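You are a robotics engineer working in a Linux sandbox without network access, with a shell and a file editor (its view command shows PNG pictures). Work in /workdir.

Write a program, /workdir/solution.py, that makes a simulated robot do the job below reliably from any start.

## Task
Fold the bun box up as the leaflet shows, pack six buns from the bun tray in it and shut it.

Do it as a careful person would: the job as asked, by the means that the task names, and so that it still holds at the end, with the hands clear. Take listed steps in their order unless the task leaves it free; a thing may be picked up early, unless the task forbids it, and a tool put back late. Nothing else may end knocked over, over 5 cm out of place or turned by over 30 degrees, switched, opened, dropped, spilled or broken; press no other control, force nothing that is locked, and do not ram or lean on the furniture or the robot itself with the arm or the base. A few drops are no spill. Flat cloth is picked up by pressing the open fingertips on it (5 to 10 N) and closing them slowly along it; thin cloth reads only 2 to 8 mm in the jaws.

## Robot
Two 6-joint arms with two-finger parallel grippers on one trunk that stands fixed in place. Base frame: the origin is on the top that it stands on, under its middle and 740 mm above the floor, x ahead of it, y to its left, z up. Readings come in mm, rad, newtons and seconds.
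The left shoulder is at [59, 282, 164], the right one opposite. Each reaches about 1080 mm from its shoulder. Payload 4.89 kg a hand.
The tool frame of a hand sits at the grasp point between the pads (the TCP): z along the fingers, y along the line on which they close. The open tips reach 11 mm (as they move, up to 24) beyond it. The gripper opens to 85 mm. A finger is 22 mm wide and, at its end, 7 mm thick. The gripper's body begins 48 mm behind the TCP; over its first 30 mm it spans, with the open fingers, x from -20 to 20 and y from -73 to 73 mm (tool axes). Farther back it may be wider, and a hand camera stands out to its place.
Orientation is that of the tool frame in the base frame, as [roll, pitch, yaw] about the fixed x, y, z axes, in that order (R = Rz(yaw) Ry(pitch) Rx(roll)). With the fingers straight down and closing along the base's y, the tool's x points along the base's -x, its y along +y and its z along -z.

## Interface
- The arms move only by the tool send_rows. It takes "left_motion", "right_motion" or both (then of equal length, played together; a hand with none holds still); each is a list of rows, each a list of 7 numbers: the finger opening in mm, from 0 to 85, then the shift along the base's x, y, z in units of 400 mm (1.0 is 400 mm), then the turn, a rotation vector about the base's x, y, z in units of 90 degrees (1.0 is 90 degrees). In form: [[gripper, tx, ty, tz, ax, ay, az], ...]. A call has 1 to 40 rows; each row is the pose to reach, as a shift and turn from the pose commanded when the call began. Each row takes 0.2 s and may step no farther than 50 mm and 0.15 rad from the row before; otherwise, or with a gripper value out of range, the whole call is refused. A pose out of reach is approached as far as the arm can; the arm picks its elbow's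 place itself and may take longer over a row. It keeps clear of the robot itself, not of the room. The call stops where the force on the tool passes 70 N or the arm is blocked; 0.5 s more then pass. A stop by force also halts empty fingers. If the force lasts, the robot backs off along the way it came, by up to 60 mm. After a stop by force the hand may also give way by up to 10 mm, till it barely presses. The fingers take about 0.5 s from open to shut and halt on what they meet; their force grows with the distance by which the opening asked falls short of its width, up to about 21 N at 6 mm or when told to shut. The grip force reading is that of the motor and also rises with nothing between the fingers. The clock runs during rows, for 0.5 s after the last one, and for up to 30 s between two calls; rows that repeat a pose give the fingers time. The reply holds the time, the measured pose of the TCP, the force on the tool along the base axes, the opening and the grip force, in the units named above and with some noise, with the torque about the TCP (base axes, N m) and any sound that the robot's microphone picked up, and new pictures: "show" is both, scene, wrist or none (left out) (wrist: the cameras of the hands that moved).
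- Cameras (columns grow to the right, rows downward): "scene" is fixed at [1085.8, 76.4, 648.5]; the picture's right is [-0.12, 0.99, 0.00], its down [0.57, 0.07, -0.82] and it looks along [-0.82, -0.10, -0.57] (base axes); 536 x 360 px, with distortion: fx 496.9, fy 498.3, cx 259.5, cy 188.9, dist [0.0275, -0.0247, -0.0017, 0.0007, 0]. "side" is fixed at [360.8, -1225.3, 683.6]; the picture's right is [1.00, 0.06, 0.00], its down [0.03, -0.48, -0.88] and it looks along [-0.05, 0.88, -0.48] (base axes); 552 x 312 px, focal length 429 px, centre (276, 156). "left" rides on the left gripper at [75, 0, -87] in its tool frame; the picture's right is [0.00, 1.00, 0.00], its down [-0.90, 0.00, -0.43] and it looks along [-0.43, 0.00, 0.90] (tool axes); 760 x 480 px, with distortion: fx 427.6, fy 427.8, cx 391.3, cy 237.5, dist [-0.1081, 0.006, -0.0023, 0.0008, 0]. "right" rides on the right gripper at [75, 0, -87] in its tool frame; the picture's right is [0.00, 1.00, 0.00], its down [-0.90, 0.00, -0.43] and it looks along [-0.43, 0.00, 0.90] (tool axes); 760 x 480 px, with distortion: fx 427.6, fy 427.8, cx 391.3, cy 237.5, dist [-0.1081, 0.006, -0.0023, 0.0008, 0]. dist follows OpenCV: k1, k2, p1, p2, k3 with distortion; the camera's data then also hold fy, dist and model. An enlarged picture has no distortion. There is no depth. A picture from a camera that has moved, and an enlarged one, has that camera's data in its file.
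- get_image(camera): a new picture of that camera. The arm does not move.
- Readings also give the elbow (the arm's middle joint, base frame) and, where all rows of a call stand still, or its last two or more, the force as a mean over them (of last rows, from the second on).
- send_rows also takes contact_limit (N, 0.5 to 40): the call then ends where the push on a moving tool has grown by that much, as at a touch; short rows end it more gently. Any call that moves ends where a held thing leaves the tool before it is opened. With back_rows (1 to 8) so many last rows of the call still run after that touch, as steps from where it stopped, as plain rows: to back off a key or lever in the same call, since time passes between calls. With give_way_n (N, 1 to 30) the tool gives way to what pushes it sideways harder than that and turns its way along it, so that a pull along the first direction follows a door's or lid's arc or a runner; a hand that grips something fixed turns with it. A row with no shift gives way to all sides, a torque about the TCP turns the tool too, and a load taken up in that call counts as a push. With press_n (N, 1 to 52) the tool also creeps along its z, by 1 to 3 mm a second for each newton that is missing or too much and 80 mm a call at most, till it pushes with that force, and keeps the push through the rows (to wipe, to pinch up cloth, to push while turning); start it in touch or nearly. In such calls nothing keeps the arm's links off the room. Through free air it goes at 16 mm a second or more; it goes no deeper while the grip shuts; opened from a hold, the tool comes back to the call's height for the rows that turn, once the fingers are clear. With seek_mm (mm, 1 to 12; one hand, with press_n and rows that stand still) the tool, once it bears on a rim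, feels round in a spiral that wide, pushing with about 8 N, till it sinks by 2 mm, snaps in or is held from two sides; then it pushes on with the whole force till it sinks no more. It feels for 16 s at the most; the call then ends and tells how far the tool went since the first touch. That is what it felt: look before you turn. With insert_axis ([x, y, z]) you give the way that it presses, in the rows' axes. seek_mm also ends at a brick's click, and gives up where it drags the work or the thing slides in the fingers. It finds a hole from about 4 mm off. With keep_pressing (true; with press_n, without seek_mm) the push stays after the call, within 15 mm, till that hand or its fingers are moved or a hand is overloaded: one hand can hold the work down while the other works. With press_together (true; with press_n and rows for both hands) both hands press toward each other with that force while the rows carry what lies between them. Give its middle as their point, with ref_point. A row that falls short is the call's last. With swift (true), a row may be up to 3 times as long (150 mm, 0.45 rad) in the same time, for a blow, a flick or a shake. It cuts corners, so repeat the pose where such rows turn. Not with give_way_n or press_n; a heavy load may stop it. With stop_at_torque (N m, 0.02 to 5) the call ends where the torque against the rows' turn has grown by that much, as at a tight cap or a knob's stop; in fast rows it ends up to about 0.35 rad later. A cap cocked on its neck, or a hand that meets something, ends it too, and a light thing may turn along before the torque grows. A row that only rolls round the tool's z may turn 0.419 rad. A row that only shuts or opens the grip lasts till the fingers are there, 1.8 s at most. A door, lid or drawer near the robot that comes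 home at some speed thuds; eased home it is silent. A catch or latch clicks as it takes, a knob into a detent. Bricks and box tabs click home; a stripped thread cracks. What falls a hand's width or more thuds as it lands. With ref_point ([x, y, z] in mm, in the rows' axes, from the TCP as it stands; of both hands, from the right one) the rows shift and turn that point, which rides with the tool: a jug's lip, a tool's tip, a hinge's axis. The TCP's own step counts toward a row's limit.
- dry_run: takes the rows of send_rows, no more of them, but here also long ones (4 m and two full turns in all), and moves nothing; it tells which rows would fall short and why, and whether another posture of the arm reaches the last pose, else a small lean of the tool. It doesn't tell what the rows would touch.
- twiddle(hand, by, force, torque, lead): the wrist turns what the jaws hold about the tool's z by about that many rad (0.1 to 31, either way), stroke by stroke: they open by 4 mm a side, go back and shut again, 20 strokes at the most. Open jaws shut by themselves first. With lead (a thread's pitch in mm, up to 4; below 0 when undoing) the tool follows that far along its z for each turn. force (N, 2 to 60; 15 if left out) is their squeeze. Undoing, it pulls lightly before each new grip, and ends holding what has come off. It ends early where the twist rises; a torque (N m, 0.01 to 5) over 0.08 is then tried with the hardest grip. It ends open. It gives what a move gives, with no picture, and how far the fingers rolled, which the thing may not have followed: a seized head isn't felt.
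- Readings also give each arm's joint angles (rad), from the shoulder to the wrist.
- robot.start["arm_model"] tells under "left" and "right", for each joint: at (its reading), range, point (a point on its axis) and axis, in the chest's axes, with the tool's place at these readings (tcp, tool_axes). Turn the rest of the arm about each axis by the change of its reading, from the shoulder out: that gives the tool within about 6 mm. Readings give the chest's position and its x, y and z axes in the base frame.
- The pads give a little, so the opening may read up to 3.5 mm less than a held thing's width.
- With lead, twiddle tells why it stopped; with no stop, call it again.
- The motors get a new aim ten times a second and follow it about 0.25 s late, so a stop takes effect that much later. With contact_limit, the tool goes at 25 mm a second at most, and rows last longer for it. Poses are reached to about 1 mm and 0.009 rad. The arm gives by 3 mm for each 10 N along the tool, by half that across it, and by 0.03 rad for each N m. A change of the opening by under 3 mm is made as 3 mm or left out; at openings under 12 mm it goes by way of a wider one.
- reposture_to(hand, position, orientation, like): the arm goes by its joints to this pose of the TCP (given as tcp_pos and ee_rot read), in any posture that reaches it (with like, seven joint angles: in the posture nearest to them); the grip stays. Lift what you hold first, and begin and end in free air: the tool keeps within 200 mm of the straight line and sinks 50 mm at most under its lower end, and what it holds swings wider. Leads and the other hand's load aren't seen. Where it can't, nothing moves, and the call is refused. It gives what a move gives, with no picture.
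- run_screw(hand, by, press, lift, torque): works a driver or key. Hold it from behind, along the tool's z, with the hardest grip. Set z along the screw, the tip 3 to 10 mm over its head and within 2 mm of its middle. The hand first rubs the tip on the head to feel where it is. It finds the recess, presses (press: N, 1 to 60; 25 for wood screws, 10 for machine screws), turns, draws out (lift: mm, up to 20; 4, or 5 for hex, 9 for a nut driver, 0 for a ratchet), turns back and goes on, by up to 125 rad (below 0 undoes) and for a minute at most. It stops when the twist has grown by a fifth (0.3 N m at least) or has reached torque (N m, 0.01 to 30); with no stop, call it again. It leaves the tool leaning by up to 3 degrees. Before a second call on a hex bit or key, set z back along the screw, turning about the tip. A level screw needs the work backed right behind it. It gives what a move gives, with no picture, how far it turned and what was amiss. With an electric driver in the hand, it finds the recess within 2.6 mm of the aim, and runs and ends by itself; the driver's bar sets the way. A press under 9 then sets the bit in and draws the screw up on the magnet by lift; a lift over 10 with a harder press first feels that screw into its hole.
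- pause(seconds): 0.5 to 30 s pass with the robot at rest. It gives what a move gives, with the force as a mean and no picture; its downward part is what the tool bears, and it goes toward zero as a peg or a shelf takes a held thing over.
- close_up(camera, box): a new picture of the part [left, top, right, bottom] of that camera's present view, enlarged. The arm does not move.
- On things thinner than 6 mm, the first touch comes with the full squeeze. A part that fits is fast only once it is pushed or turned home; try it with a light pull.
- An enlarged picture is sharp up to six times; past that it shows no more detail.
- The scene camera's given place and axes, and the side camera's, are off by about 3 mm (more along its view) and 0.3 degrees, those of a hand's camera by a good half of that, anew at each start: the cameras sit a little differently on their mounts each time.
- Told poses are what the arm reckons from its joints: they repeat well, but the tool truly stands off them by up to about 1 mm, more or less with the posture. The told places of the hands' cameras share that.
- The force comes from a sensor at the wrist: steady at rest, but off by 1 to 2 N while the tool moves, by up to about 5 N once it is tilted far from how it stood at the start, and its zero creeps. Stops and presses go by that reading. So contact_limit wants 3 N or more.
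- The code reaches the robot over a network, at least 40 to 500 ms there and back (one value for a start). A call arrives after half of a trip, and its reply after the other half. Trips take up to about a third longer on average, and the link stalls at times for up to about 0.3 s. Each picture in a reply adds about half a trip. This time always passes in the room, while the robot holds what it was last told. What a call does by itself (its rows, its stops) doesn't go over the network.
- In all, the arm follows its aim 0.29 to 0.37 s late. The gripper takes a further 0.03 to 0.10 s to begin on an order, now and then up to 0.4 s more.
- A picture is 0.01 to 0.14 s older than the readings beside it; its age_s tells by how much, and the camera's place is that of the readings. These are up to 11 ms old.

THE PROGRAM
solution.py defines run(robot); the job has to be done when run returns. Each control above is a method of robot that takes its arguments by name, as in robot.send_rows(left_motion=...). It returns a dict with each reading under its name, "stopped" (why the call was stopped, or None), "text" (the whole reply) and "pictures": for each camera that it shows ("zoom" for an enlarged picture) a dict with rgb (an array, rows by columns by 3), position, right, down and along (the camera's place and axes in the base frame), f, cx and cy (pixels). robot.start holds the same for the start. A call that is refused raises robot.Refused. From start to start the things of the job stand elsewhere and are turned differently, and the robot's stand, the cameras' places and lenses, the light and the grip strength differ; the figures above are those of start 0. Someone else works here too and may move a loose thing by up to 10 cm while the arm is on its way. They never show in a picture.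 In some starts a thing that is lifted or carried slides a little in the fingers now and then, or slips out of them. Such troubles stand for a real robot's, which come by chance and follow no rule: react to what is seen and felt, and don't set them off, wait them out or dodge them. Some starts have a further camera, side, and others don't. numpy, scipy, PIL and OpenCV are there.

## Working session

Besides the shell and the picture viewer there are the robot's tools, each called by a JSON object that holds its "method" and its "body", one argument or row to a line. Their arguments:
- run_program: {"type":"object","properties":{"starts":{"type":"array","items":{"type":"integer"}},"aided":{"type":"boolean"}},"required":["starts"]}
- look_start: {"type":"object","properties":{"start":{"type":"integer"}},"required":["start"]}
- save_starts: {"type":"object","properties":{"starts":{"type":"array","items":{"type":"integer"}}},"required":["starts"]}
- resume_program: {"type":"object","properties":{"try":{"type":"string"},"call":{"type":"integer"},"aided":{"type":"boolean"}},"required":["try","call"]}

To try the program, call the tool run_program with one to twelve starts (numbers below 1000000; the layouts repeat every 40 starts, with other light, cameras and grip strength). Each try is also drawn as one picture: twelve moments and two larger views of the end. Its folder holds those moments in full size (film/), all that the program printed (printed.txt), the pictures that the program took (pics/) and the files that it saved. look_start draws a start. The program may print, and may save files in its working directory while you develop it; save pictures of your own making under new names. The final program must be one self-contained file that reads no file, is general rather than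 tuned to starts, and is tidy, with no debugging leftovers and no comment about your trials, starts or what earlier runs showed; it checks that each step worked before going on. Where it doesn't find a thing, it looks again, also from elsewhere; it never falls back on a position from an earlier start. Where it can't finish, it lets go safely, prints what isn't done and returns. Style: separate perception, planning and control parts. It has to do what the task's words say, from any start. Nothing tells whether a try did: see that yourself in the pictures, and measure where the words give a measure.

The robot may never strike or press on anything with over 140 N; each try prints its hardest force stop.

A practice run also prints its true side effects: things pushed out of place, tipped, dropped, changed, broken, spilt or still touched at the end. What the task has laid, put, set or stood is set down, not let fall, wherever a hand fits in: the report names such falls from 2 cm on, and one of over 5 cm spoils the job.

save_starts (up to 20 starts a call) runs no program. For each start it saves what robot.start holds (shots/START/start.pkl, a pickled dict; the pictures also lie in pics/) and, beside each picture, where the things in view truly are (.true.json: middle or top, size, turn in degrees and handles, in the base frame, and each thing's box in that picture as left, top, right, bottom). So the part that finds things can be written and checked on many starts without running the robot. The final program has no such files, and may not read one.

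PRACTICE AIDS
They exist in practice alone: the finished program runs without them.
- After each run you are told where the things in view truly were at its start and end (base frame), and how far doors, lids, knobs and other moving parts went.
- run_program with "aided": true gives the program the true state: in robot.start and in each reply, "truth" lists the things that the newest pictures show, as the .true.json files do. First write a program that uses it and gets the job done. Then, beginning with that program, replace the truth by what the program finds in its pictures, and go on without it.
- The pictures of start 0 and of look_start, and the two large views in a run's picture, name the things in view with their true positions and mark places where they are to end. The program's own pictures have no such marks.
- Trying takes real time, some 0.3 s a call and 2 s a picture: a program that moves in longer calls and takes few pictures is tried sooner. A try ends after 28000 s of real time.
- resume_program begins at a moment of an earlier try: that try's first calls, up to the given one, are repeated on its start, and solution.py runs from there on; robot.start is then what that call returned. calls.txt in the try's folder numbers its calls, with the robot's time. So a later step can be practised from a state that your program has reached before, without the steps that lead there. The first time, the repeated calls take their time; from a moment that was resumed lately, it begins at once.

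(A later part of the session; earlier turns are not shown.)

```bash
cd /workdir && cat src/44_plan.py src/46_route.py
```

```text
# ---------------------------------------------------------------- planning: where the box goes

Task = namedtuple('Task', 'name hands')
State = namedtuple('State', 'spot folds stages')  # within a stage, the tasks may come in any order
Choice = namedtuple('Choice', 'cost step spot hand work hold')
Carry = namedtuple('Carry', 'hand grip path')
Turn = namedtuple('Turn', 'carries choice then')

STEADY = [(0, -10, 0), (0, 50, 0)]  # the box's weight bears between these points


def tight(margin):
    """The cost of a narrow margin."""
    return 4 * np.maximum(20 - margin, 0)


def rows_of(pose, index):
    return Pose(*(field[index] for field in pose))


def arm_rows(arm, index):
    return Capsules(arm.body.a[index], arm.body.b[index], arm.body.r)


def each_placed(spots, pose):
    """Like placed, but with poses of their own for each spot."""
    M = yaw_matrix(spots[:, 2])[:, None]
    return Pose(dot(M, pose.p[..., None, :]) + (spots * (1, 1, 0))[:, None], M @ pose.R, pose.gap)


def work_margin(room, spots, hand, work):
    """The margin of one arm that goes one way, with the box at each of the spots."""
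    margin = room.support(spots, work.bears) - 12
    if work.touch:
        finger, edge = (room.support(spots, [point]) for point in work.touch)
        margin = np.minimum(margin, 4 * np.maximum(finger - 4, -8 - np.maximum(finger, edge)))
    for part in (slice(2), slice(2, None)):
        open_ = np.flatnonzero(margin > 0)
        if len(open_):
            arm = Arm(hand, placed(spots[open_], rows_of(work.poses, part)))
            margin[open_] = np.minimum(margin[open_], room.arm_margin(arm).min(1))
    return margin


def with_holds(room, step, hand, spots, options, spare, random, tries=2500):
    """Pairs options (spot, work, margin) with ways for the other hand to hold the box."""
    s, w, margin = options
    each = max(1, tries // len(s))
    o, h = np.array([(i, k) for i in range(len(s))
                     for k in random.permutation(step.pairs[w[i]])[:each]], int).reshape(-1, 2).T
    holder = Arm(other(hand), each_placed(spots[s[o]], rows_of(step.holding, h)))
    bears = np.array([hold.bears[0] for hold in step.holds])[h, None]
    margin = np.minimum.reduce([margin[o], room.arm_margin(holder).min(1),
                                room.support(spots[s[o]], bears) - 25])
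    worker = Arm(hand, each_placed(spots[s], stack([step.works[k].poses for k in w])))
    first = step.works[0].alone
    for i, j in [(first, 0)] + [(i, -1) for i in range(first, worker.roll.shape[1])]:
        left = np.flatnonzero(margin > spare)
        apart = arm_clearance(arm_rows(worker, (o[left], i)), arm_rows(holder, (left, j)))
        margin[left] = np.minimum(margin[left], apart - ARMS_APART - room.caution)
    return [(s[o[k]], w[o[k]], margin[k], step.holds[h[k]]) for k in np.flatnonzero(margin > spare)]


def choose(room, step, hand, spots, costs, spare, random):
    """The cheapest way for a hand to do a step with the box at one of the spots, or None."""
    place = room.box_margin(spots, step.points)
    usable = np.flatnonzero(place > spare - 5)
    options = [(s, w, margin, None) for w, work in enumerate(step.works) if len(usable)
               for s, margin in zip(usable, work_margin(room, spots[usable], hand, work))
               if margin > spare]
    if options and step.holds:
        columns = [np.array(column) for column in list(zip(*options))[:3]]
        options = with_holds(room, step, hand, spots, columns, spare, random)
    choices = []
    for s, w, margin, hold in options:
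        cost = costs[s] + step.works[w].cost + tight(min(margin, place[s] + 10))
        if hold:
            cost += hold.cost + step.works[w].beside(hold) / 2
        choices.append(Choice(cost, step, spots[s], hand, step.works[w], hold))
    return cheapest(choices)


def cheapest(choices):
    return min(filter(None, choices), key=lambda choice: choice.cost, default=None)


class Moves:
    """The spots that the box can be slid to from where it lies, and the way to each."""

    CELL = vec(25, 25, 5)

    def __init__(self, room, spot, folds):
        self.room, self.grips = room, grips_of(folds)
        turns = np.arange(-36, 36) if folds else [0]
        cells = np.stack(np.meshgrid(np.arange(-20, 21), np.arange(-20, 21), turns), -1).reshape(-1, 3)
        spots, home = spot + cells * self.CELL, ~cells.any(1)
        margin = np.minimum(room.support(spots, STEADY) - 40, 700 - norm(spots[:, :2]))
        margin[margin > -20] = np.minimum(margin[margin > -20],
                                          room.box_margin(spots[margin > -20], box_points(folds)))
        keep = (margin > min(0, margin[home][0] - 1)) | home
        self.spots, self.margin = spots[keep], np.maximum(margin[keep], 1)
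        self.links = self.link(cells[keep])
        self.costs = np.where(home[keep], 0, np.inf)
        self.near = np.isfinite(self.spread(self.costs, self.margin)[0])
        self.legs = {}

    def link(self, cells):
        """The pairs of neighbouring cells, and how far they lie apart."""
        cells = cells - cells.min(0) + 1
        number = np.full(cells.max(0) + 2, -1)
        number[tuple(cells.T)] = np.arange(len(cells))
        if number.shape[2] > 3:
            number[..., 0], number[..., -1] = number[..., -2], number[..., 1]
        links = []
        for way in itertools.product((-1, 0, 1), repeat=3):
            ahead = number[tuple((cells + way).T)]
            there = np.flatnonzero(ahead >= 0)
            links.append((there, ahead[there], 0 * there + norm(self.CELL * way * (1, 1, 3)) / 4))
        return [np.concatenate(column) for column in zip(*links)]

    def spread(self, costs, margin):
        """The least cost of each spot from starts with these costs, and the spot before it."""
        one, two, length = self.links
        free, starts, count = margin[two] > 0, np.flatnonzero(np.isfinite(costs)), len(costs)
        weights = np.r_[length[free] * (1 + tight(margin[two[free]]) / 40), costs[starts] + 100]
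        graph = csr_matrix((weights, (np.r_[one[free], 0 * starts + count], np.r_[two[free], starts])),
                           (count + 1,) * 2)
        return [found[:count] for found in dijkstra(graph, indices=count, return_predecessors=True)]

    def extend(self, leans):
        """Adds the spots that one more leg reaches, with a grip that leans so. Gives the new ones."""
        before, legs = self.costs.copy(), dict(self.legs)
        taken = np.flatnonzero(np.isfinite(before))
        for hand, grip in itertools.product(HANDS, self.grips):
            if grip.lean not in leans:
                continue
            starts, margin = before + grip.cost, self.margin * self.near
            arm = Arm(hand, placed(self.spots[taken], grip.poses))
            starts[taken[self.room.arm_margin(arm).min(1) < 0]] = np.inf
            if np.isinf(starts).all():
                continue
            arm = Arm(hand, placed(self.spots[self.near], grip.down))
            margin[self.near] = np.minimum(margin[self.near], self.room.arm_margin(arm))
            costs, previous = self.spread(starts, margin)
            better = np.flatnonzero(costs < self.costs)
            self.costs[better] = costs[better]
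            self.legs.update(dict.fromkeys(better, (hand, grip, previous, legs)))
        new = np.flatnonzero(np.isinf(before) & np.isfinite(self.costs))
        return new[np.argsort(self.costs[new])]

    def samples(self, random, best):
        """Batches of ever costlier spots, for as long as they may beat the best choice so far."""
        for leans in ([0], [0, -25, 25], [0, -25, 25]):
            order = self.extend(leans)
            order = order[random.random(len(order)) < 250 / np.arange(1, len(order) + 1) ** 0.8]
            for part in np.array_split(order, 1 + len(order) // 150):
                if len(part) and not (best() and best().cost < self.costs[part[0]] + 40):
                    yield part
            if best():
                return

    def carries(self, spot):
        found, legs, index = [], self.legs, norm(self.spots - spot).argmin()
        while index in legs:
            hand, grip, previous, legs = legs[index]
            path = [index]
            while previous[path[0]] < len(previous):
                path.insert(0, previous[path[0]])
            found, index = [Carry(hand, grip, self.spots[path])] + found, path[0]
        return found


def without(stages, name, hand):
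    """The stages that are left once a hand has done all it can of the tasks of this name."""
    first = tuple(task for task in stages[0] if task.name != name or hand not in task.hands)
    return (first,) * bool(first) + stages[1:]


def cell_of(spot):
    return round(spot[0]), round(spot[1]), round(spot[2]) % 360


class Planner:
    """Finds the order of the tasks, the spot and the hands for each, and the carries between them."""

    def __init__(self, room, tried, random):
        self.room, self.tried, self.random = room, tried, random
        self.dead_ends = set()

    def options(self, state):
        """Each step that may come next, with a hand to do it."""
        steps = {name: make_step(name, state.folds) for name in dict(state.stages[0])}
        for name, step in steps.items():
            for i, work in enumerate(step.works):
                work.cost += 30 * self.tried[name, i]
        return [(steps[name], hand) for name, hand in
                sorted({(task.name, hand) for task in state.stages[0] for hand in task.hands})]

    def best_at(self, state, options, spots, costs, spare):
        choices = []
        for step, hand in options:
            left = without(state.stages, step.name, hand)
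            allowed = [(left, cell_of(spot)) not in self.dead_ends for spot in spots]
            choices.append(choose(self.room, step, hand, spots[allowed], costs[allowed], spare, self.random))
        return cheapest(choices)

    def next_turn(self, state):
        """The cheapest turn from a state. If there is none, notes a dead end."""
        options, carries = self.options(state), []
        best = self.best_at(state, options, state.spot[None], vec(0), 0)
        if not best or best.cost > 120:
            moves = Moves(self.room, state.spot, state.folds)
            for part in moves.samples(self.random, lambda: best):
                choice = self.best_at(state, options, moves.spots[part], moves.costs[part], 5)
                if choice and (not best or choice.cost < best.cost):
                    best, carries = choice, moves.carries(choice.spot)
            if not best:
                self.dead_ends |= {(state.stages, cell_of(spot))
                                   for spot in moves.spots[np.isfinite(moves.costs)]}
                return None
        return Turn(carries, best, State(best.spot, best.step.after,
                                         without(state.stages, best.step.name, best.hand)))

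    def plan(self, start):
        """The turns that do the whole job; where there is no room for that, as many as there is for."""
        turns, longest, setbacks = [], [], 0
        while setbacks < 8:
            state = turns[-1].then if turns else start
            if not state.stages:
                break
            if following := self.next_turn(state):
                turns = turns + [following]
                longest = max(longest, turns, key=len)
            else:
                turns, setbacks = turns[:-1], setbacks + (1 if turns else 4)
        return longest if setbacks >= 8 else turns


def still_fits(room, spot, choice, random):
    step = choice.step.only(choice.work, choice.hold)
    return bool(choose(room, step, choice.hand, spot[None], [0], -5, random))


def leaflet_aside(room):
    """Where the leaflet leaves the nearer shoulder free to swing, and by how much more it then can."""
    hand = min(HANDS, key=lambda hand: norm(SHOULDER[hand][:2] - room.leaflet[:2]))
    away = -np.sign(to_local(room.leaflet, SHOULDER[hand])[0]) * heading(room.leaflet[2])
    spots = [room.leaflet + shift * away for shift in (60, 85, 110, 135, 160)]
    gains = [np.ptp(room.having(leaflet=spot).swings[hand]) - np.ptp(room.swings[hand]) for spot in spots]
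    enough = next(spot for spot, gain in zip(spots, gains) if gain > max(gains) - 3)
    return enough + 20 * away, max(gains)


def plan_leaflet_grip(room, things, goal):
    """The hand and the grip with which to slide the leaflet to a goal."""
    grips = [LeafletGrip(*way) for way in itertools.product(
        range(-180, 181, 45), (-58, -45, -25, 0, 25, 45, 58), (0, 10, 20, 31), (1, -1))]
    poses, options = stack([grip.poses for grip in grips]), []
    for hand in HANDS:
        margins = np.minimum(*(each.arm_margin(Arm(hand, placed(each.leaflet, poses)), things).min(1)
                               for each in (room, room.having(leaflet=goal))))
        options += [(grip.cost + tight(margin + 5), hand, grip)
                    for grip, margin in zip(grips, margins) if margin > 0]
    if not options:
        raise NoRoom('no hand can take the leaflet')
    return min(options, key=lambda option: option[0])[1:]


def plan_bun_grip(room, things, hand, bun, roll=0):
    """The best poses over and round a bun for a hand whose last joint stands at `roll`, or None."""
    poses = [around_bun(bun, tool_axes(DOWN, heading(yaw)))._replace(gap=gap)
             for yaw in range(0, 360, 15) for gap in (70, 60)]
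    both = stack([stack([hover(pose, 125), pose]) for pose in poses])
    arm = Arm(hand, both)
    margin = room.arm_margin(arm, things).min(1)
    costs = tight(margin) - 2 * both.gap[:, 1] + abs(arm.roll[:, 1] - roll) / 10
    costs[margin < 0] = np.inf
    return rows_of(both, costs.argmin()) if costs.min() < np.inf else None


def plan_looks(room, things, now, point):
    """Hands and poses from which a hand's camera looks down on a point, the best first."""
    options = []
    for hand in HANDS:
        Rs = [tool_axes(DOWN, heading(yaw)) for yaw in range(0, 360, 30)]
        aside = [(distance, distance * heading(way)) for distance in (0, 60, 120, 180)
                 for way in range(0, 360, 45 if distance else 360)]
        poses = stack([Pose(vec(*point[:2], 240 + distance / 2) + shift + 45 * R[:, 0], R, 85)
                       for distance, shift in aside for R in Rs])
        arm = Arm(hand, poses)
        costs = (np.repeat([distance for distance, _ in aside], len(Rs)) + norm(poses.p - now[hand].p) / 10
                 + abs(arm.roll - stance_of(hand, now[hand])[5]) / 6)
        costs[room.arm_margin(arm, things) < 15] = np.inf
        options += [(costs[i], hand, rows_of(poses, i)) for i in np.argsort(costs)[:1] if costs[i] < np.inf]
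    return [option[1:] for option in sorted(options, key=lambda option: option[0])]
# ---------------------------------------------------------------- planning: routes through the air

ROUTE_STEP = vec(40, 40, 40, 0.1, 0.1, 6)  # of the TCP in three directions, the tilts and the roll


def along_route(corners):
    """Stances close enough together to be rows. The arm gets time to reach each corner."""
    stances = [corners[0]]
    for one, two in zip(corners, corners[1:]):
        change = (two - one) / ROUTE_STEP
        change[0] *= np.radians(max(one[1], two[1]))
        turned = norm(change[3:5]) + abs(change[5]) + abs(two[0] - one[0]) / ROUTE_STEP[5]
        count = int(np.ceil(max(norm(change[:3]), 0.8 * turned) - 0.01))
        stances += list(np.linspace(one, two, count + 1)[1:]) + [two] * (count > 0)
    return np.array(stances)


def detours(one, two, random):
    """Corners of routes from one stance to another, the plainest first."""
    yield [one, two]
    routes = []
    for height, out in itertools.product((0, *PASSING_HEIGHTS), (0, *PASSING_OUT)):
        lifted = [np.r_[end[:2], max(end[2], height), end[3:]] for end in (one, two)]
        passing = [vec(end[0], out, *end[2:3], 0, 0, end[5]) if out else end for end in lifted]
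        routes.append([one, lifted[0], *passing, lifted[1], two])
        for roll in (one[5], two[5], 0):
            routes.append([one, lifted[0], *(np.r_[end[:5], roll] for end in passing), lifted[1], two])
    yield from sorted(routes, key=lambda corners: len(along_route(corners)))
    for _ in range(150):
        vias = [vec(end[0], 450, 270, 0, 0, 0) + vec(25, 170, 110, 0.4, 0.4, 140)
                * random.uniform(-1, 1, 6) for end in (one, two)]
        yield [one, *vias, two]


def plan_route(room, things, hand, start, goal, obstacle, random):
    """The poses that take a hand past the other arm, which stands still; None if there is no way."""
    def margins(poses):
        arm = Arm(hand, poses)
        return np.minimum(room.arm_margin(arm, things),
                          arm_clearance(arm.body, obstacle) - ARMS_APART - room.caution)

    ends = margins(stack([start._replace(gap=goal.gap), goal]))
    if ends[1] < -12:
        return None
    best = (0, None)
    for corners in detours(stance_of(hand, start), stance_of(hand, goal), random):
        poses = posed(hand, along_route(corners), goal.gap)
        margin, rows = margins(poses), np.arange(len(poses.gap))
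        least = np.minimum(ends[0] + 3 * rows, ends[1] + 3 * np.maximum(rows[::-1] - 1, 0)) - 3
        spare = np.where(margin < np.minimum(least, 15), margin, 15).min()
        if spare > best[0]:
            best = spare, [Pose(*pose) for pose in zip(*poses)][1:] + [goal]
        if spare >= 15:
            break
    return best[1]


def parking(room, things, hand, pose, busy):
    """Poses in which an arm is well out of the way of `busy`, the nearest first."""
    now = stance_of(hand, pose)
    stances = np.array([(bearing, out, height, 0, 0, np.clip(now[5], -120, 120))
                        for bearing in range(-135, 136, 15) for out in (380, 500)
                        for height in (220, 330)], float)
    poses = posed(hand, stances, pose.gap)
    arm = Arm(hand, poses)
    apart = arm_clearance(arm.body, busy)
    costs = ([len(along_route([now, stance])) for stance in stances] - np.minimum(apart, 150) / 20
             + tight(apart - 20))
    free = (room.arm_margin(arm, things) > 15) & (apart > ARMS_APART + room.caution)
    return [rows_of(poses, i) for i in np.argsort(costs) if free[i]]


def swept(hand, poses):
    """The capsules of an arm at all of these poses."""
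    body = Arm(hand, poses).body
    count = body.a[..., 0, 0].size
    return Capsules(body.a.reshape(-1, 3), body.b.reshape(-1, 3), np.tile(body.r, count))


def plan_travel(room, things, now, goals, random):
    """Legs (hand, poses), one after the other, that take each hand to the first of its goal poses.

    A hand without goals makes way for all of the other's.
    """
    def legs(stops):
        at, found = dict(now), []
        for hand, goal in stops:
            if goal is not at[hand]:
                obstacle = Arm(other(hand), at[other(hand)]).body
                found.append((hand, plan_route(room, things, hand, at[hand], goal, obstacle, random)))
                if not found[-1][1]:
                    return None
            at[hand] = goal
        return found

    ends = {hand: [rows_of(poses, 0)] for hand, poses in goals.items()}
    for idle in set(HANDS) - set(goals):
        busy = swept(other(idle), goals[other(idle)])
        clear = arm_clearance(Arm(idle, now[idle]).body, busy) > 30
        ends[idle] = [now[idle]] * int(clear) + parking(room, things, idle, now[idle], busy)[:12:3]
    pairs = [dict(zip(HANDS, pair)) for pair in itertools.product(*(ends[hand] for hand in HANDS))]
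    plans = [[(first, pair[first]), (other(first), pair[other(first)])]
             for pair in pairs for first in HANDS]
    for stops in plans[:2 * len(pairs)]:
        (first, goal), (second, _) = stops
        busy = swept(first, stack([now[first], goal]))
        plans += [[(second, aside)] + stops
                  for aside in parking(room, things, second, now[second], busy)[:15:5]]
    for stops in plans:
        found = legs(stops)
        if found is not None:
            return found
    raise NoRoom('no way for the arms')


def plan_waiting(room, things, hand, goal, busy, obstacle, random):
    """Where a hand can wait clear of `busy`, and its route from there to a goal."""
    for pose in parking(room, things, hand, goal, busy)[:10]:
        if route := plan_route(room, things, hand, pose, goal, obstacle, random):
            return pose, route
    raise Trouble('no way for the second hand')
```

```bash
cd /workdir && cat src/50_arms.py src/52_skills.py
```

```text
# ---------------------------------------------------------------- control: the arms

MOST_ROWS, MOST_TURN = 40, 0.14


def rotation_between(one, two):
    return Rotation.from_matrix(two.R @ one.R.T).as_rotvec()


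def as_rows(start, poses):
    return [[float(number) for number in (pose.gap, *(pose.p - start.p) / 400,
                                          *rotation_between(start, pose) * 2 / np.pi)]
            for pose in poses]


def spaced(start, poses, step):
    """The poses, with more between them where they lie farther apart than a row may go."""
    rows = []
    for pose in poses:
        shift, rotation = pose.p - start.p, rotation_between(start, pose)
        count = max(1, int(np.ceil(max(norm(shift) / step, norm(rotation) / MOST_TURN) - 1e-6)))
        rows += [Pose(start.p + shift * part, Rotation.from_rotvec(rotation * part).as_matrix()
                      @ start.R, pose.gap) for part in np.arange(1, count + 1) / count]
        start = pose
    return rows


class Arms:
    """Moves the hands by poses in the base frame, and reads the robot's senses."""

    def __init__(self, robot):
        self.robot, self.reply, self.heard = robot, robot.start, ''
        self.aim = {hand: self.measured(hand) for hand in HANDS}

    def measured(self, hand):
        return Pose(vec(*self.reply[f'{hand}_tcp_pos']),
                    Rotation.from_euler('xyz', self.reply[f'{hand}_ee_rot']).as_matrix(),
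                    float(np.clip(self.reply[f'{hand}_finger_gap'], 0, 85)))

    def force(self, hand):
        return vec(*self.reply[f'{hand}_force'])

    def holds(self, hand):
        """Whether the open jaws squeeze something."""
        return self.reply[f'{hand}_finger_force'] > 0.6

    def settle(self, hand):
        """Counts the next move from where the hand is, which makes up for what it is off."""
        self.aim[hand] = self.measured(hand)._replace(gap=self.aim[hand].gap)

    def call(self, hand, rows, options):
        """Sends as many of the rows as go in one call. Gives the rest, and why it stopped."""
        aim = self.aim[hand]
        motion = as_rows(aim, itertools.takewhile(
            lambda row: norm(rotation_between(aim, row)) < 2.6, rows[:MOST_ROWS]))
        try:
            self.reply = self.robot.send_rows(**{f'{hand}_motion': motion}, **options)
        except self.robot.Refused as refusal:
            raise Trouble(f'a move was refused: {refusal}') from refusal
        self.heard += ' '.join(re.findall('heard:(.*)', self.reply['text']))
        stopped = self.reply['stopped'] or 'out of reach' * ('out of reach' in self.reply['text'])
        row = re.search(r'row (\d+)', stopped)
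        done = int(row[1]) if row else len(motion)
        self.aim[hand] = rows[done - 1]
        if stopped or 'press_n' in options:
            self.settle(hand)
        return rows[done - bool(stopped):], stopped

    def move(self, hand, poses, step=45, holding=False, **options):
        """Moves through the poses. With a contact_limit, tells whether the hand met something."""
        for _ in range(12):
            poses, stopped = self.call(hand, spaced(self.aim[hand], poses, step), options)
            if 'as much as was asked' in stopped:
                return True
            if stopped and ('left the tool' not in stopped or holding and not self.holds(hand)):
                break
            if not poses:
                return False
        raise (Blocked if stopped == 'out of reach' else Trouble)(f'the {hand} hand: {stopped}')

    def try_out(self, hand, poses):
        """Makes sure, without moving, that the hand can go through the poses."""
        rows = spaced(self.aim[hand], poses, 20)
        rows = [rows[int(i)] for i in np.linspace(0, len(rows) - 1, min(len(rows), MOST_ROWS))]
        if 'fall short' in self.robot.dry_run(**{f'{hand}_motion': as_rows(self.aim[hand], rows)})['text']:
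            raise Blocked(f'the {hand} hand would not get through')

    def fly(self, hand, poses, step=45, holding=False):
        """A move that ends in free air."""
        self.move(hand, poses, step, holding)
        self.settle(hand)

    def lower(self, hand, pose, holding=False):
        """Goes over a pose, and down to it more slowly."""
        over = pose._replace(p=vec(*pose.p[:2], max(self.aim[hand].p[2], pose.p[2] + 12)))
        near = spaced(over, [shifted(pose, 12 * UP)], 28)
        self.fly(hand, [over, *near, *spaced(near[-1], [pose], 6)], holding=holding)

    def ease_down(self, hand, pose, last):
        """Goes down to a pose, feeling its way over the last stretch. Tells whether it met something."""
        self.lower(hand, shifted(pose, last * UP))
        return self.move(hand, [pose], last / 12, contact_limit=3)

    def lift(self, hand, height, holding=False):
        """Goes straight up, slowly at first."""
        pose = self.aim[hand]
        self.fly(hand, [shifted(pose, 6 * UP), shifted(pose, 16 * UP),
                        hover(shifted(pose, 16 * UP), height)], 35, holding)

    def grip(self, hand, gap):
        """Sets the jaws' opening and gives what they then measure."""
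        self.move(hand, [self.aim[hand]._replace(gap=gap)] * 3)
        return self.measured(hand).gap

    def press(self, hand, force, **options):
        """Presses straight down."""
        before = self.force(hand)[2]
        for _ in range(3):
            self.move(hand, [self.aim[hand]] * 5, press_n=force, insert_axis=[0, 0, -1], **options)
            if self.force(hand)[2] - before > 0.6 * force:
                return
        raise Trouble(f'the {hand} hand finds nothing to press on')

    def wait(self, seconds):
        self.reply = self.robot.pause(seconds=seconds)

    def views(self, cameras=(*HANDS, 'scene')):
        bodies = {hand: Arm(hand, self.measured(hand)).body for hand in HANDS}
        views = []
        for camera in cameras:
            blockers = join(MAST, *PEDESTAL.values(), *(
                some(body, np.r_[:WRIST, HAND + 3:FINGERS + 2]) if hand == camera else body
                for hand, body in bodies.items()))
            picture = self.robot.get_image(camera=camera)['pictures'][camera]
            views.append(View(picture, blockers, 1.5 if camera in HANDS else 4))
        return views
# ---------------------------------------------------------------- control: working the card

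BUN_GRIP = 44  # the jaws' opening that holds a bun without denting it
SET_TIME = 10  # seconds for which a crease is held past its place, so that it stays


class Worker:
    """One hand at the box. It takes poses in the box frame, put right by what it has felt."""

    def __init__(self, arms, hand, spot):
        self.arms, self.hand, self.spot, self.offset = arms, hand, spot, np.zeros(3)

    def placed(self, pose):
        return shifted(placed(self.spot, pose), self.offset)

    def move(self, poses, step, **options):
        return self.arms.move(self.hand, [self.placed(pose) for pose in poses], step, **options)

    def lower(self, pose):
        self.arms.lower(self.hand, self.placed(pose))

    def try_out(self, way):
        self.arms.try_out(self.hand, [self.placed(Pose(*pose)) for pose in zip(*way.poses)])

    def leave(self, way):
        self.arms.lift(self.hand, way.poses.p[0, 2])

    def outward(self, way):
        return yaw_matrix(self.spot[2]) @ way.out

    def feel_table(self, way):
        """Feels for the table beside the card's edge. It is not there where the card overhangs."""
        touch = way.at(0, way.radius)
        self.lower(way.start)
        on_table = self.move([shifted(touch, 8 * way.out + 2.5 * DOWN)], 1.2, contact_limit=3)
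        self.offset[2] = self.arms.aim[self.hand].p[2] - touch.p[2]
        if self.offset[2] > 2.3:
            raise Trouble('the finger came down on the card')
        return on_table

    def bear_on_edge(self, way):
        """Brings the side of the fingertip against the card's edge, reaching a little below it.

        An edge that lies on the table is first eased off it; the crease keeps it there.
        """
        on_table, outward = self.feel_table(way), self.outward(way)
        free = self.arms.force(self.hand)
        for _ in range(4):
            self.move([way.at(0, way.radius - 7)], 1.5, contact_limit=4)
            self.offset += ((self.arms.aim[self.hand].p - self.placed(way.at(0, way.radius)).p)
                            @ outward * outward)
            if on_table:
                eased = [way.at(angle, way.radius - 3) for angle in (0, 0, 0, 1, 2, 3, 3.5, 3.5)]
                self.move(eased + [way.at(angle, way.radius + 3) for angle in (3.5, 3.5, 0, 0)], 2)
            self.move([way.at(0, way.radius - 3)] * 3, 2)
            if (self.arms.force(self.hand) - free) @ outward > 5:
                return
            if self.offset @ outward < -12:
                break
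        raise Trouble("the finger does not find the card's edge")

    def hold(self, way, force):
        if isinstance(way, Pinch):
            self.pinch(way)
        else:
            self.lower(way.above)
            self.arms.press(self.hand, force, keep_pressing=True)

    def pinch(self, way):
        self.lower(way.down)
        if not 0.5 < self.arms.grip(self.hand, 0) < 14:
            raise Trouble('the jaws did not get the wall')

    def let_go(self, way):
        if isinstance(way, Pinch):
            self.arms.grip(self.hand, way.down.gap)
        self.leave(way)

    def take_edge(self, way):
        """Goes down until the jaws are round the leaflet's edge, and shuts them."""
        if self.move([way.down], 5, contact_limit=4):
            self.leave_edge(way)
            raise Trouble('a finger met the leaflet')
        if not 0.3 < self.arms.grip(self.hand, 0) < 25:
            self.leave_edge(way)
            raise Trouble('the jaws did not get the leaflet')

    def leave_edge(self, way):
        self.arms.grip(self.hand, way.down.gap)
        self.move([rows_of(way.poses, 0)], 20)

    def swing(self, way):
        """Folds a flat panel up and past its place, from where it springs back."""
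        self.bear_on_edge(way)
        angles = np.r_[0, 2, 5, 9, 14:way.peak:23j, way.peak]
        self.move([way.at(angle, way.radius - 3 - min(angle, 30) / 30) for angle in angles], 6)
        if way.peak > 120:
            self.arms.wait(SET_TIME)
        back = [way.at(angle, way.radius - 3) for angle in np.linspace(way.peak, 100, 6)]
        self.move(back + [way.at(100, way.radius + 10)], 12)

    def turn_ear(self, way):
        self.lower(way.at(way.BEHIND))
        self.move([way.at(angle) for angle in np.r_[way.BEHIND:way.PEAK:29j, way.PEAK]], 9)
        self.arms.wait(SET_TIME)
        self.move([way.at(angle) for angle in np.r_[way.PEAK:way.CLEAR:7j, way.CLEAR]], 15)

    def lock_front(self, way):
        """Raises the front wall, rolls its top over the ears and pushes the tabs into their slots."""
        self.bear_on_edge(way)
        self.move([way.raised(angle) for angle in np.r_[0, 1.5, 3, 5, 7:45:10j]], 9)
        self.offset[2] = 0
        self.move([way.raised(angle) for angle in np.r_[50:90:9j, 90]]
                  + [way.rolled_over(angle) for angle in np.r_[8:80:11j, 80]], 12)
        self.move([way.rolled_over(80, gap) for gap in (12, 22, 32, 42, 46, 46)], 45)
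        self.move([way.tucked(*place) for place in way.TUCK], 4)
        self.arms.heard = ''
        self.snap_in(way)
        self.arms.grip(self.hand, 25)
        self.arms.lift(self.hand, 95)
        self.lower(way.jaws(-70.5, -70.5, 59))
        self.arms.press(self.hand, 20)
        if 'click' not in self.arms.heard:
            raise Trouble('the front wall did not lock')

    def snap_in(self, way):
        """The tabs scrape over the floor: the arm helps the jaws until the two walls lie together."""
        self.move([way.jaws(-76.5, -52, 5)] * 2 + [way.jaws(-76, -58, 5, 0)] * 4, 4)
        for push in (18, 26, 34):
            if self.arms.measured(self.hand).gap < 11.5:
                break
            rows = [shifted(self.arms.aim[self.hand], rise * UP) for rise in np.linspace(0, 2.5, 10)]
            self.arms.move(self.hand, rows, press_n=push, insert_axis=list(self.outward(way)))
        self.move([way.jaws(-78.5, -62.5, 6, 0)] * 3, 4)

    def raise_back(self, way):
        """Takes the lid and the back wall up by the flap, and lets them spring back."""
        self.lower(way.start)
        self.move([way.at(3, way.radius)], 6)
        angles = np.r_[3, 4, 6:way.peak:27j, way.peak]
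        self.move([way.at(angle, way.radius - angle / 25) for angle in angles], 15)
        self.arms.wait(SET_TIME)
        self.move([way.at(angle, way.radius - 4) for angle in np.r_[105:52:14j]]
                  + [way.at(52, way.radius + 25)], 20)

    def lay_lid(self, way):
        """Lays the lid over until its flap hangs just before the front wall."""
        self.lower(way.start)
        self.move([way.laying(angle) for angle in np.r_[way.lid:160:37j, 160]], 10)

    def back_up(self, stop, worker, way):
        """Pushes the box a little ahead, so that the other hand knows just where it is."""
        self.lower(stop.at(45))
        self.move([stop.at(5)], 12)
        for ahead in (stop.AHEAD / 2, stop.AHEAD):
            self.move([stop.at(-ahead)] * 2, 3)
            pushed = self.arms.measured(self.hand).p - self.placed(stop.at(0)).p
            forward = yaw_matrix(self.spot[2]) @ Y
            worker.offset = pushed @ forward * forward
            worker.move([way.laying(160)], 3)

    def tuck_flap(self, way):
        """Draws the flap in behind the front wall; farther, if its edge comes down on the wall."""
        free = self.arms.force(self.hand)[2]
        for farther in (0, 2.5, 5, 8):
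            self.move([way.before(y + farther, z) for y, z in way.DRAW_IN[2 * (farther > 0):]], 2)
            if self.arms.force(self.hand)[2] - free < 9:
                return
            self.move([way.before(-63 + farther, 77)], 3)
        raise Trouble('the flap does not go in')

    def press_lid(self, way):
        """Presses the lid down until its creases have set."""
        self.move([way.before(*place) for place in way.PRESS], 2)
        self.arms.wait(SET_TIME)
        self.move([way.before(way.PRESS[-1][0], 65)], 3)
```

```bash
cd /workdir && cat src/60_job.py; cat dev/trace.py
```

```text
# ---------------------------------------------------------------- the job: looking and getting about

GLANCES = ((26, 50), (58, 50), (40, 300), (58, -150))  # a hand's tilt, and the x that it looks toward
HALF_OPEN = ((44, 9), (50, 50), (68, 55))  # angles of the back wall and the lid, once they were raised


def glance(hand, pose, tilt, x):
    """The pose in which a hand looks toward the robot's middle, its wrist staying where it is."""
    wrist = pose.p - WRIST_TO_TCP * pose.R[:, 2]
    way = unit((vec(x, 100 * SIDE[hand], 0) - wrist) * (1, 1, 0))
    z = way * sin(tilt) + DOWN * cos(tilt)
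    return Pose(wrist + WRIST_TO_TCP * z, tool_axes(z, np.cross(z, way)), pose.gap)


def apart(one, two):
    """How far a thing's outer parts move from one spot to the other."""
    return norm(one[:2] - two[:2]) + 3 * abs(wrap(one[2] - two[2]))


class Bench:
    """What is known of the things on the table, and the looks and moves that keep it known."""

    def __init__(self, robot):
        self.arms, self.random = Arms(robot), np.random.default_rng(0)
        self.rest = dict(self.arms.aim)
        self.room, self.spot, self.folds, self.filled = None, None, {}, set()

    def things(self, but=None):
        packed = [bun_capsule(to_world(self.spot, Pack.PLACES[i])) for i in self.filled]
        return join(self.room.things(but), lying(self.spot, box_capsules(self.folds)), *packed)

    def travel(self, goals, holding=False):
        """Takes each hand to the first of its poses. A hand without any makes way."""
        for hand, poses in plan_travel(self.room, self.things(), self.arms.aim, goals, self.random):
            self.arms.fly(hand, poses, holding=holding and hand in goals)

    def go_to_rest(self):
        self.travel({hand: stack([pose]) for hand, pose in self.rest.items()})

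    def glances(self):
        """From where they rest, the hands look toward the robot. Gives all the views so far."""
        views = self.arms.views(HANDS)
        for count, (tilt, x) in enumerate(GLANCES):
            for hand in HANDS:
                self.arms.fly(hand, [glance(hand, self.rest[hand], tilt, x)])
            views += self.arms.views(HANDS)
            if count:
                yield views + self.arms.views(['scene'])

    def survey(self):
        """Finds the blank, the tray and its buns, the leaflet and the table's edge."""
        for views in self.glances():
            box = fit_box(views, search_box(views, {}), {}, {})
            tray, buns = search_tray(views)
            beyond = vec(*to_world(box.spot, 400 * Y)[:2], box.spot[2])
            leaflet, match = search_leaflet(views[2:], spots_near(beyond, 500, 300, 60))
            on_table = np.vstack([to_world(box.spot, [0 * UP]), to_world(tray, TRAY_PLACES), 0 * UP])
            edge, contrast = search_table_edge(views, leaflet, on_table)
            if box.share > 0.5 and np.median(buns) > 0.4 and match > 0.3 and contrast > 30:
                self.spot, self.room = box.spot, Room(edge, leaflet, tray, list(to_world(tray, TRAY_PLACES)))
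                return
        raise Trouble('the box, the tray and the leaflet are not all to be seen')

    def looks_at(self, point):
        """Views of a point from above, by one hand after the other."""
        for hand, pose in plan_looks(self.room, self.things(), self.arms.aim, point):
            try:
                self.travel({hand: stack([pose])})
            except NoRoom:
                continue
            yield self.arms.views([hand, other(hand), 'scene'])

    def fit(self, views, shapes):
        """The best fit of the box in one of these shapes; where it was, or else farther off."""
        def fitted(spot, folds):
            return fit_box(views, spot, folds, {name: 8 if name in ('back', 'lid', 'flap') else 3
                                                for name in folds})

        fits = [fitted(self.spot, folds) for folds in shapes]
        if max(fit.share for fit in fits) < 0.65:
            fits += [fitted(search_box(views, folds, self.spot[:2]), folds) for folds in shapes]
        return max(fits, key=lambda fit: fit.share)

    def find_box(self, *shapes, anywhere=False):
        """Looks where the box is now; `anywhere` lets the hands go for a better view."""
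        for views in itertools.chain([self.arms.views()], self.looks_at(self.spot) if anywhere else ()):
            fit = self.fit(views, shapes or [self.folds])
            if fit.share > 0.45 and fit.error < 4.5:
                self.spot = fit.spot
                return views, fit
        raise Trouble('the box does not look as it should')

    def find_leaflet(self):
        self.go_to_rest()
        for views in self.glances():
            leaflet, match = search_leaflet(views[2:], spots_near(self.room.leaflet, 180, 140, 35))
            if match > 0.35:
                self.room = self.room.having(leaflet=leaflet)
                return
        raise Trouble('the leaflet is not to be seen')

    def places(self):
        return to_world(self.spot, Pack.PLACES * (1, 1, 0))

    def take_stock(self):
        """Looks whether the packed buns are in their places, and finds all the others anew."""
        loose, hands = [], [self.arms.aim[hand].p for hand in HANDS]
        hands.sort(key=lambda at: norm(at[:2] - self.room.tray[:2]))
        for point in (self.spot, self.room.tray, hands[0], (self.room.tray + self.spot) / 2, hands[1]):
            for views in itertools.islice(self.looks_at(point), 1):
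                if point is self.spot:
                    self.spot = self.fit(views, [self.folds]).spot
                    self.filled = {i for i in self.filled if shows_bun(views[0], self.places()[i]) > -0.3}
                known = loose + [self.places()[i] for i in self.filled]
                loose += [bun for bun in find_buns(views[0]) if all(norm(bun - at) > 20 for at in known)]
            if len(loose) + len(self.filled) >= len(Pack.PLACES):
                break
        self.room.buns = loose

    def carry(self, hand, grip, path):
        """Slides the box along a path of spots."""
        spots = np.vstack([path[:1], path, path[-1:]])
        spots[:, 2] = np.unwrap(spots[:, 2], period=360)
        spots = np.vstack([(spots[:-2] + 2 * spots[1:-1] + spots[2:]) / 4, spots[-1:]])
        ahead = placed(spots, grip.down)
        self.travel({hand: stack([placed(self.spot, rows_of(grip.poses, 0)), *zip(*ahead)])})
        self.find_box()
        if apart(self.spot, path[0]) > 30:
            raise Trouble('the box has been moved')
        if isinstance(grip, Drag):
            return self.drag(hand, grip, spots)
        worker = Worker(self.arms, hand, self.spot)
        worker.pinch(grip)
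        self.arms.move(hand, [Pose(p, R, 0) for p, R, _ in zip(*ahead)][1:], 15)
        worker.let_go(grip)
        self.spot = spots[-1]
        self.find_box()

    def drag(self, hand, grip, spots):
        """The blank lags behind the fingers, so it is drawn on in strokes."""
        for _ in range(4 + len(spots) // 2):
            nearest = np.argmin(norm(spots[:, :2] - self.spot[:2]))
            way = (spots[min(nearest + 4, len(spots) - 1)] - self.spot) * (1, 1, 0)
            if norm(way) < 5:
                return
            stroke = way + unit(way) * min(0.4 * norm(way), 15)
            Worker(self.arms, hand, self.spot).lower(shifted(grip.down, 4 * UP))
            self.arms.press(hand, 11)
            self.arms.move(hand, [shifted(self.arms.aim[hand], stroke)], 12, press_n=11)
            self.arms.lift(hand, grip.poses.p[0, 2])
            self.spot = self.spot + 0.7 * stroke
            self.find_box()

    def slide_leaflet(self, goal):
        """Takes the leaflet by its edge and slides it to a spot."""
        start = self.room.leaflet
        if apart(start, goal) < 30:
            return
        self.go_to_rest()
        self.room.keep_within(self.room.having(leaflet=goal))
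        hand, grip = plan_leaflet_grip(self.room, self.things(self.room.board), goal)
        self.travel({hand: stack([*zip(*placed(start, grip.poses)), *zip(*placed(goal, grip.poses))])})
        worker = Worker(self.arms, hand, start)
        worker.take_edge(grip)
        worker.spot = goal
        worker.move([grip.down._replace(gap=0)] * 2, 8)
        self.room = self.room.having(leaflet=goal)
        worker.leave_edge(grip)
        self.find_leaflet()
        if apart(self.room.leaflet, goal) > 40:
            raise Trouble('the leaflet has not come along')


# ---------------------------------------------------------------- the job: its steps

STAGES = [[f'{side} wall' for side in SIDES],
          [f'{side} {end} ear' for side in SIDES for end in ENDS], ['front'],
          [f'{side} wing' for side in SIDES] + ['flap'], ['back']]
SKILLS = {Swing: Worker.swing, EarPush: Worker.turn_ear, FrontSwing: Worker.lock_front,
          BackSwing: Worker.raise_back}
MOST_TRIES = 7  # at one step


class Job(Bench):
    def __init__(self, robot):
        super().__init__(robot)
        self.done, self.plan, self.tried = [], [], Counter()
        self.may_slide = True

    def bun_grip(self, hand, bun):
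        return plan_bun_grip(self.room, self.things(bun), hand, bun, stance_of(hand, self.arms.aim[hand])[5])

    def stages(self):
        """The tasks that are left."""
        stages = [[Task(name, HANDS) for name in stage if name not in self.done] for stage in STAGES]
        if len(self.filled) < len(Pack.PLACES):
            reach = {tuple(hand for hand in HANDS if self.bun_grip(hand, bun)) for bun in self.room.buns}
            if not any(reach):
                raise Trouble('no bun is within reach')
            stages.append([Task('bun', hands) for hands in sorted(reach) if hands])
        return tuple(tuple(stage) for stage in [*stages, [Task('lid', HANDS)]] if stage)

    def make_plan(self):
        """Plans the rest of the job. The leaflet is slid aside only if there is no room otherwise."""
        plan = Planner(self.room, self.tried, self.random).plan(State(self.spot, self.folds, self.stages()))
        if self.may_slide and (not plan or plan[-1].then.stages):
            goal, gain = leaflet_aside(self.room)
            if gain > 8 and leaflet_distance(goal, to_world(self.spot, box_points(self.folds))).min() > 0:
                self.may_slide = False
                self.persist(lambda: self.slide_leaflet(goal), self.find_leaflet)
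                return self.make_plan()
        if not plan:
            raise NoRoom('there is no room for the next step')
        return plan

    def get_ready(self):
        """Gives the way to do the next step, once the box lies where the hands can do it."""
        stages = self.stages()
        while self.plan and without(stages, self.plan[0].choice.step.name, self.plan[0].choice.hand) == stages:
            del self.plan[0]
        for _ in range(5):
            self.plan = self.plan or self.make_plan()
            carries, choice, then = self.plan[0]
            self.plan[0] = Turn([], choice, then)
            for carry in carries:
                if apart(self.spot, carry.path[0]) < 25:
                    self.carry(*carry)
            if apart(self.spot, choice.spot) < 40 and still_fits(self.room, self.spot, choice, self.random):
                return choice
            self.plan = []
        raise Trouble('the box does not go where it is needed')

    def hover_over(self, choice, goals):
        """Brings the hands to their places, and makes sure that the box is still under them."""
        self.travel(goals)
        before = self.spot
        self.find_box()
        if apart(before, self.spot) > 25 or not still_fits(self.room, self.spot, choice, self.random):
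            raise Trouble('the box has been moved')
        return [Worker(self.arms, hand, self.spot) for hand in goals]

    def confirm(self, step):
        """Makes sure that the box has the shape that the step was to give it."""
        views, _ = self.find_box(step.after, self.folds, anywhere=True)
        for views in itertools.chain([views], self.looks_at(self.spot)):
            rather = shows_rather(views, self.spot, step.after, self.folds)
            if abs(rather) > 0.3:
                break
        if rather < 0.1:
            raise Trouble(f'the {step.name} has not stayed')
        self.folds = step.after
        self.done.append(step.name)

    def fold(self, choice):
        work, hold = choice.work, choice.hold
        worker, holder = self.hover_over(choice, {choice.hand: placed(self.spot, work.poses),
                                                  other(choice.hand): placed(self.spot, hold.poses)})
        holder.hold(hold, work.holding)
        worker.try_out(work)
        SKILLS[type(work)](worker, work)
        worker.leave(work)
        holder.let_go(hold)
        self.confirm(choice.step)

    def take_bun(self, hand, then):
        """Takes the bun that lies nearest to the box. Gives the pose in which it was gripped."""
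        bun = min((bun for bun in self.room.buns if self.bun_grip(hand, bun)),
                  key=lambda bun: norm(bun[:2] - self.spot[:2]))
        poses = self.bun_grip(hand, bun)
        self.travel({hand: stack([*zip(*poses), *zip(*then)])})
        found = [each for each in find_buns(*self.arms.views([hand])) if norm(each - bun) < 20]
        if not found:
            raise Trouble('the bun has been moved')
        grip = shifted(rows_of(poses, 1), found[0] - bun)
        if self.arms.ease_down(hand, grip, 24):
            raise Trouble('a finger came down on something')
        self.arms.grip(hand, BUN_GRIP)
        if not self.arms.holds(hand):
            raise Trouble('the jaws did not get the bun')
        self.room.buns = [each for each in self.room.buns if each is not bun]
        return grip._replace(gap=BUN_GRIP)

    def set_bun_down(self, hand, pose):
        self.arms.ease_down(hand, pose, 15)
        self.arms.grip(hand, BUN_GRIP + 13)
        self.arms.lift(hand, 130)

    def pack(self, choice):
        """Takes a loose bun and sets it down on a free place in the box."""
        hand, place = choice.hand, min(set(range(len(Pack.PLACES))) - self.filled)
        down = around_bun(Pack.PLACES[place], choice.work.R)._replace(gap=BUN_GRIP)
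        grip = self.take_bun(hand, placed(self.spot, choice.work.poses))
        try:
            self.arms.lift(hand, 100, holding=True)
            self.travel({hand: placed(self.spot, stack([hover(down, 105), down]))}, holding=True)
            before = self.spot
            self.find_box()
            if apart(before, self.spot) > 25 or not self.arms.holds(hand):
                raise Trouble('the bun or the box is not where it was')
        except Trouble:
            if self.arms.holds(hand):
                self.travel({hand: stack([hover(grip, 105), grip])})
                self.set_bun_down(hand, grip)
            raise
        self.set_bun_down(hand, placed(self.spot, down))
        self.filled.add(place)

    def check_packed(self):
        self.take_stock()
        if len(self.filled) < len(Pack.PLACES):
            raise Trouble('not all the buns lie in their places')
        self.done.append('buns')

    def shut(self, choice):
        work, hold, hand = choice.work, choice.hold, choice.hand
        laid = {**self.folds, 'back': 90, 'lid': 70}
        waiting, route = plan_waiting(
            self.room, join(self.room.things(), lying(self.spot, box_capsules(laid))), other(hand),
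            placed(self.spot, rows_of(hold.poses, 0)),
            swept(hand, placed(self.spot, work.poses)),
            Arm(hand, placed(self.spot, work.laying(160))).body, self.random)
        worker, stop = self.hover_over(choice, {hand: placed(self.spot, work.poses),
                                                other(hand): stack([waiting])})
        worker.try_out(work)
        worker.lay_lid(work)
        self.arms.fly(stop.hand, route)
        stop.back_up(hold, worker, work)
        worker.tuck_flap(work)
        worker.press_lid(work)
        stop.move([hold.at(20)], 8)
        stop.leave(hold)
        self.arms.lift(hand, HOVER)
        self.spot = self.spot + worker.offset * (1, 1, 0)
        self.confirm(choice.step)

    def next_step(self):
        if len(self.filled) == len(Pack.PLACES) and 'buns' not in self.done:
            return self.check_packed()
        choice = self.get_ready()
        try:
            {'bun': self.pack, 'lid': self.shut}.get(choice.step.name, self.fold)(choice)
        except Trouble:
            self.tried[choice.step.name, choice.step.works.index(choice.work)] += 1
            raise

    def let_go(self):
        for hand in HANDS:
            self.arms.settle(hand)
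            pose = self.arms.measured(hand)
            if pose.p[2] < 260:
                if pose.gap > 0.5:
                    self.arms.grip(hand, min(85, pose.gap + 12))
                self.arms.lift(hand, max(130, pose.p[2] + 30))

    def look_again(self):
        """Finds out how things stand after a step that went wrong."""
        self.plan = []
        if 'buns' in self.done:
            shapes = [{**self.folds, 'back': back, 'lid': lid} for back, lid in HALF_OPEN]
            self.folds = self.find_box(*shapes, anywhere=True)[1].folds
        elif 'back' in self.done:
            self.find_box(anywhere=True)
            self.take_stock()
        else:
            self.find_box(anywhere=True)

    def persist(self, action, recover):
        """Does something, and tries again while that goes wrong."""
        for count in range(MOST_TRIES):
            try:
                if count:
                    self.let_go()
                    recover()
                return action()
            except Trouble as trouble:
                if count == MOST_TRIES - 1:
                    raise
                print(f'Trying again: {trouble}.')
                self.room.caution += 8 * isinstance(trouble, Blocked)

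    def work(self):
        if not self.room:
            self.survey()
        while 'lid' not in self.done:
            self.persist(self.next_step, self.look_again)
            self.room.caution = 0

    def tidy_up(self):
        self.let_go()
        if self.room.leaflet is not self.room.home:
            self.persist(lambda: self.slide_leaflet(self.room.home), self.find_leaflet)
        self.go_to_rest()


def run(robot):
    job = Job(robot)
    try:
        job.work()
    except Trouble as trouble:
        missing = [name for name in [*sum(STAGES, []), 'buns', 'lid'] if name not in job.done]
        print(f'Giving up: {trouble}. Not done: {", ".join(missing)}.')
    try:
        if job.room:
            job.tidy_up()
    except Trouble as trouble:
        print(f'Not tidied up: {trouble}.')


# ======== development tracing
import time, builtins, pickle, traceback
_t0 = time.time(); _DRY = 1
_log = open('log.txt', 'w')
_N = {'calls': 0, 'clock': 0, 'job': None, 'truth': {}, 'looks': 0, 'pics': []}
def print(*a): builtins.print(f"[{_N['calls']}|{_N['clock']:.0f}|{time.time()-_t0:.0f}]", *a, file=_log, flush=True)
np.set_printoptions(precision=1, suppress=True, linewidth=250)
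class _Robot:
    def __init__(s, robot): s.r = robot; s.start = robot.start; s.Refused = robot.Refused
    def __getattr__(s, name):
        def call(**k):
            _N['calls'] += name != 'dry_run' or _DRY
            r = getattr(s.r, name)(**k); _N['clock'] = r.get('clock', _N['clock'])
            for t in r.get('truth', []): _N['truth'][t['name'] if t['name'] != 'bun' else ('bun', len(_N['truth']))] = t
            if name == 'dry_run' and 'short' in r['text']: print('DRY', r['text'][:250])
            if name == 'get_image': _N['pics'].append((k['camera'], r['pictures'][k['camera']]))
            if name == 'send_rows':
                h = 'left' if 'left_motion' in k else 'right'
                extra = [l for l in r['text'].split('\n') if l and not l.startswith(('left_', 'right_', 'chest', 'clock', 'left joints', 'right joints', 'stopped', 'stops so'))]
                who = [f.name for f in traceback.extract_stack()[:-1] if f.name not in ('call', 'move', 'fly', '<lambda>', 'run', '<module>', 'w')][-2:]
                p = vec(*r[h+'_tcp_pos']); j = _N['job']
                loc = to_local(j.spot, p) if j and j.spot is not None else p
                print('  ', '/'.join(who), h[0], len(k[h+'_motion']), loc, 'F', r[h+'_force'], 'O', r[other(h)+'_force'], 'g', r[h+'_finger_gap'], r[h+'_finger_force'], (r['stopped'] or '').replace('the force on the tool changed by as much as was asked', 'TOUCH').split(';')[0], ' | '.join(extra)[:250])
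            return r
        return call
def _wrap(owner, name, before=None, after=None):
    f = getattr(owner, name) if not isinstance(owner, dict) else owner[name]
    def w(*a, **k):
        if before: before(*a, **k)
        t = time.time(); r = f(*a, **k)
        if after: after(r, time.time()-t, *a, **k)
        return r
    owner.__setitem__(name, w) if isinstance(owner, dict) else setattr(owner, name, w)
def _short(n): return n[8:].replace('left', 'l').replace('right', 'r').replace(' lid ', ' ').replace('front ear', 'fe').replace('back ear', 'be')
def _views0(arms, *a): _N['truth'] = {}; _N['pics'] = []
def _views1(r, t, arms, *a):
    j = _N['job']; _N['looks'] += 1
    pics = {c: {**p, 'rgb': cv2.imencode('.png', p['rgb'])[1]} for c, p in _N['pics']}
    pickle.dump(dict(pics=pics, poses={h: tuple(arms.measured(h)) for h in HANDS}, truth=list(_N['truth'].values()), spot=j.spot, folds=j.folds, filled=j.filled, call=_N['calls']), open(f"look{_N['looks']:03d}.pkl", 'wb'))
_wrap(Arms, 'views', _views0, _views1)
def _fit(f, t, views, spot, folds, *a):
    b = _N['truth'].get('bun box'); e = ''
    if b: d = f.spot - (*b['centre'][:2], b['yaw']); d[2] = wrap(d[2]); e = f"ERR {d} tilt {b['tilt']}"
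    print(f"look{_N['looks']} fit", f.spot, f'share {f.share:.2f} sd {f.error:.1f}', e, f'{t:.1f}s', {_short(n): t['now'] for n, t in _N['truth'].items() if 'now' in t and n.startswith('bun box') and abs(t['now']) > .5})
_wrap(globals(), 'fit_box', None, _fit)
_wrap(globals(), 'shows_rather', None, lambda r, t, *a: print(f'rather {r:.2f}'))
def _plans(r, t, *a): print('PLANNED', len(r), r and not r[-1].then.stages, f'cost {sum(x.choice.cost for x in r):.0f} {t:.0f}s')
_wrap(Planner, 'plan', None, _plans)
_wrap(Job, 'carry', lambda j, hand, grip, path: print('CARRY', hand, type(grip).__name__, grip.lean, path[0], path[-1]))
def _plan(c, t, *a):
    lean = lambda w: round(float(np.degrees(np.arccos(min(1, -w.poses.R[1][2, 2])))))
    print('PLAN', c.step.name, c.hand, f'cost {c.cost:.0f} lean {lean(c.work)}', c.hold and (c.hold.poses.p[1], lean(c.hold)), c.spot)
_wrap(Job, 'get_ready', None, _plan)
def _state(j, *a):
    r = j.room; L = lambda v: np.round(v, 1).tolist()
    print('STATE', repr(dict(call=_N['calls'], spot=L(j.spot), folds={k: float(v) for k, v in j.folds.items()}, done=j.done, filled=sorted(j.filled), room=[L(r.edge), L(r.leaflet), L(r.tray), L(r.buns), L(r.home)], rest={h: [np.round(v, 4).tolist() for v in p] for h, p in j.rest.items()})))
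for _n in ('next_step', 'slide_leaflet', 'tidy_up'): _wrap(Job, _n, _state)
_wrap(globals(), 'search_leaflet', None, lambda r, t, *a: print('LEAFLET', r[0], f'{r[1]:.1f} {t:.1f}s'))
_wrap(globals(), 'search_table_edge', None, lambda r, t, *a: print('EDGE', r[0], f'{r[1]:.1f} {t:.1f}s'))
_wrap(globals(), 'search_tray', None, lambda r, t, *a: print('TRAY', r[0], np.round(r[1] * 100), _N['truth'].get('bun tray', {}).get('centre'), _N['truth'].get('bun tray', {}).get('yaw')))
_wrap(globals(), 'plan_leaflet_grip', None, lambda r, t, room, things, goal: print('LGRIP', r[0], r[1].down.p, r[1].down.R[:, 2] * 100, r[1].cost, room.leaflet, goal))
def _buns(r, t, *a):
    T = [vec(*v['centre']) for k, v in _N['truth'].items() if k[0] == 'bun']
    print('BUNS', len(r), 'of', len(T), [(np.round(b[:2]).tolist(), T and round(float(min(norm(b[:2] - x[:2]) for x in T)), 1)) for b in r])
_wrap(globals(), 'find_buns', None, _buns)
def _init(r, t, j, robot):
    _N['job'] = j
    S = globals().get('RESUME')
    if S:
        _N['calls'] = S['call']; j.spot = vec(*S['spot']); j.folds, j.done, j.filled = S['folds'], S['done'], set(S['filled'])
        edge, leaflet, tray, buns, home = S['room']
        j.room = Room(vec(*edge), vec(*leaflet), vec(*tray), [vec(*v) for v in buns], None if home == leaflet else vec(*home))
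        j.rest = {h: Pose(np.array(p), np.array(R), g) for h, (p, R, g) in S['rest'].items()}
_wrap(Job, '__init__', None, _init)
_run = run
def run(robot):
    try: _run(_Robot(robot))
    except Exception: print(traceback.format_exc())
    print('END')
```

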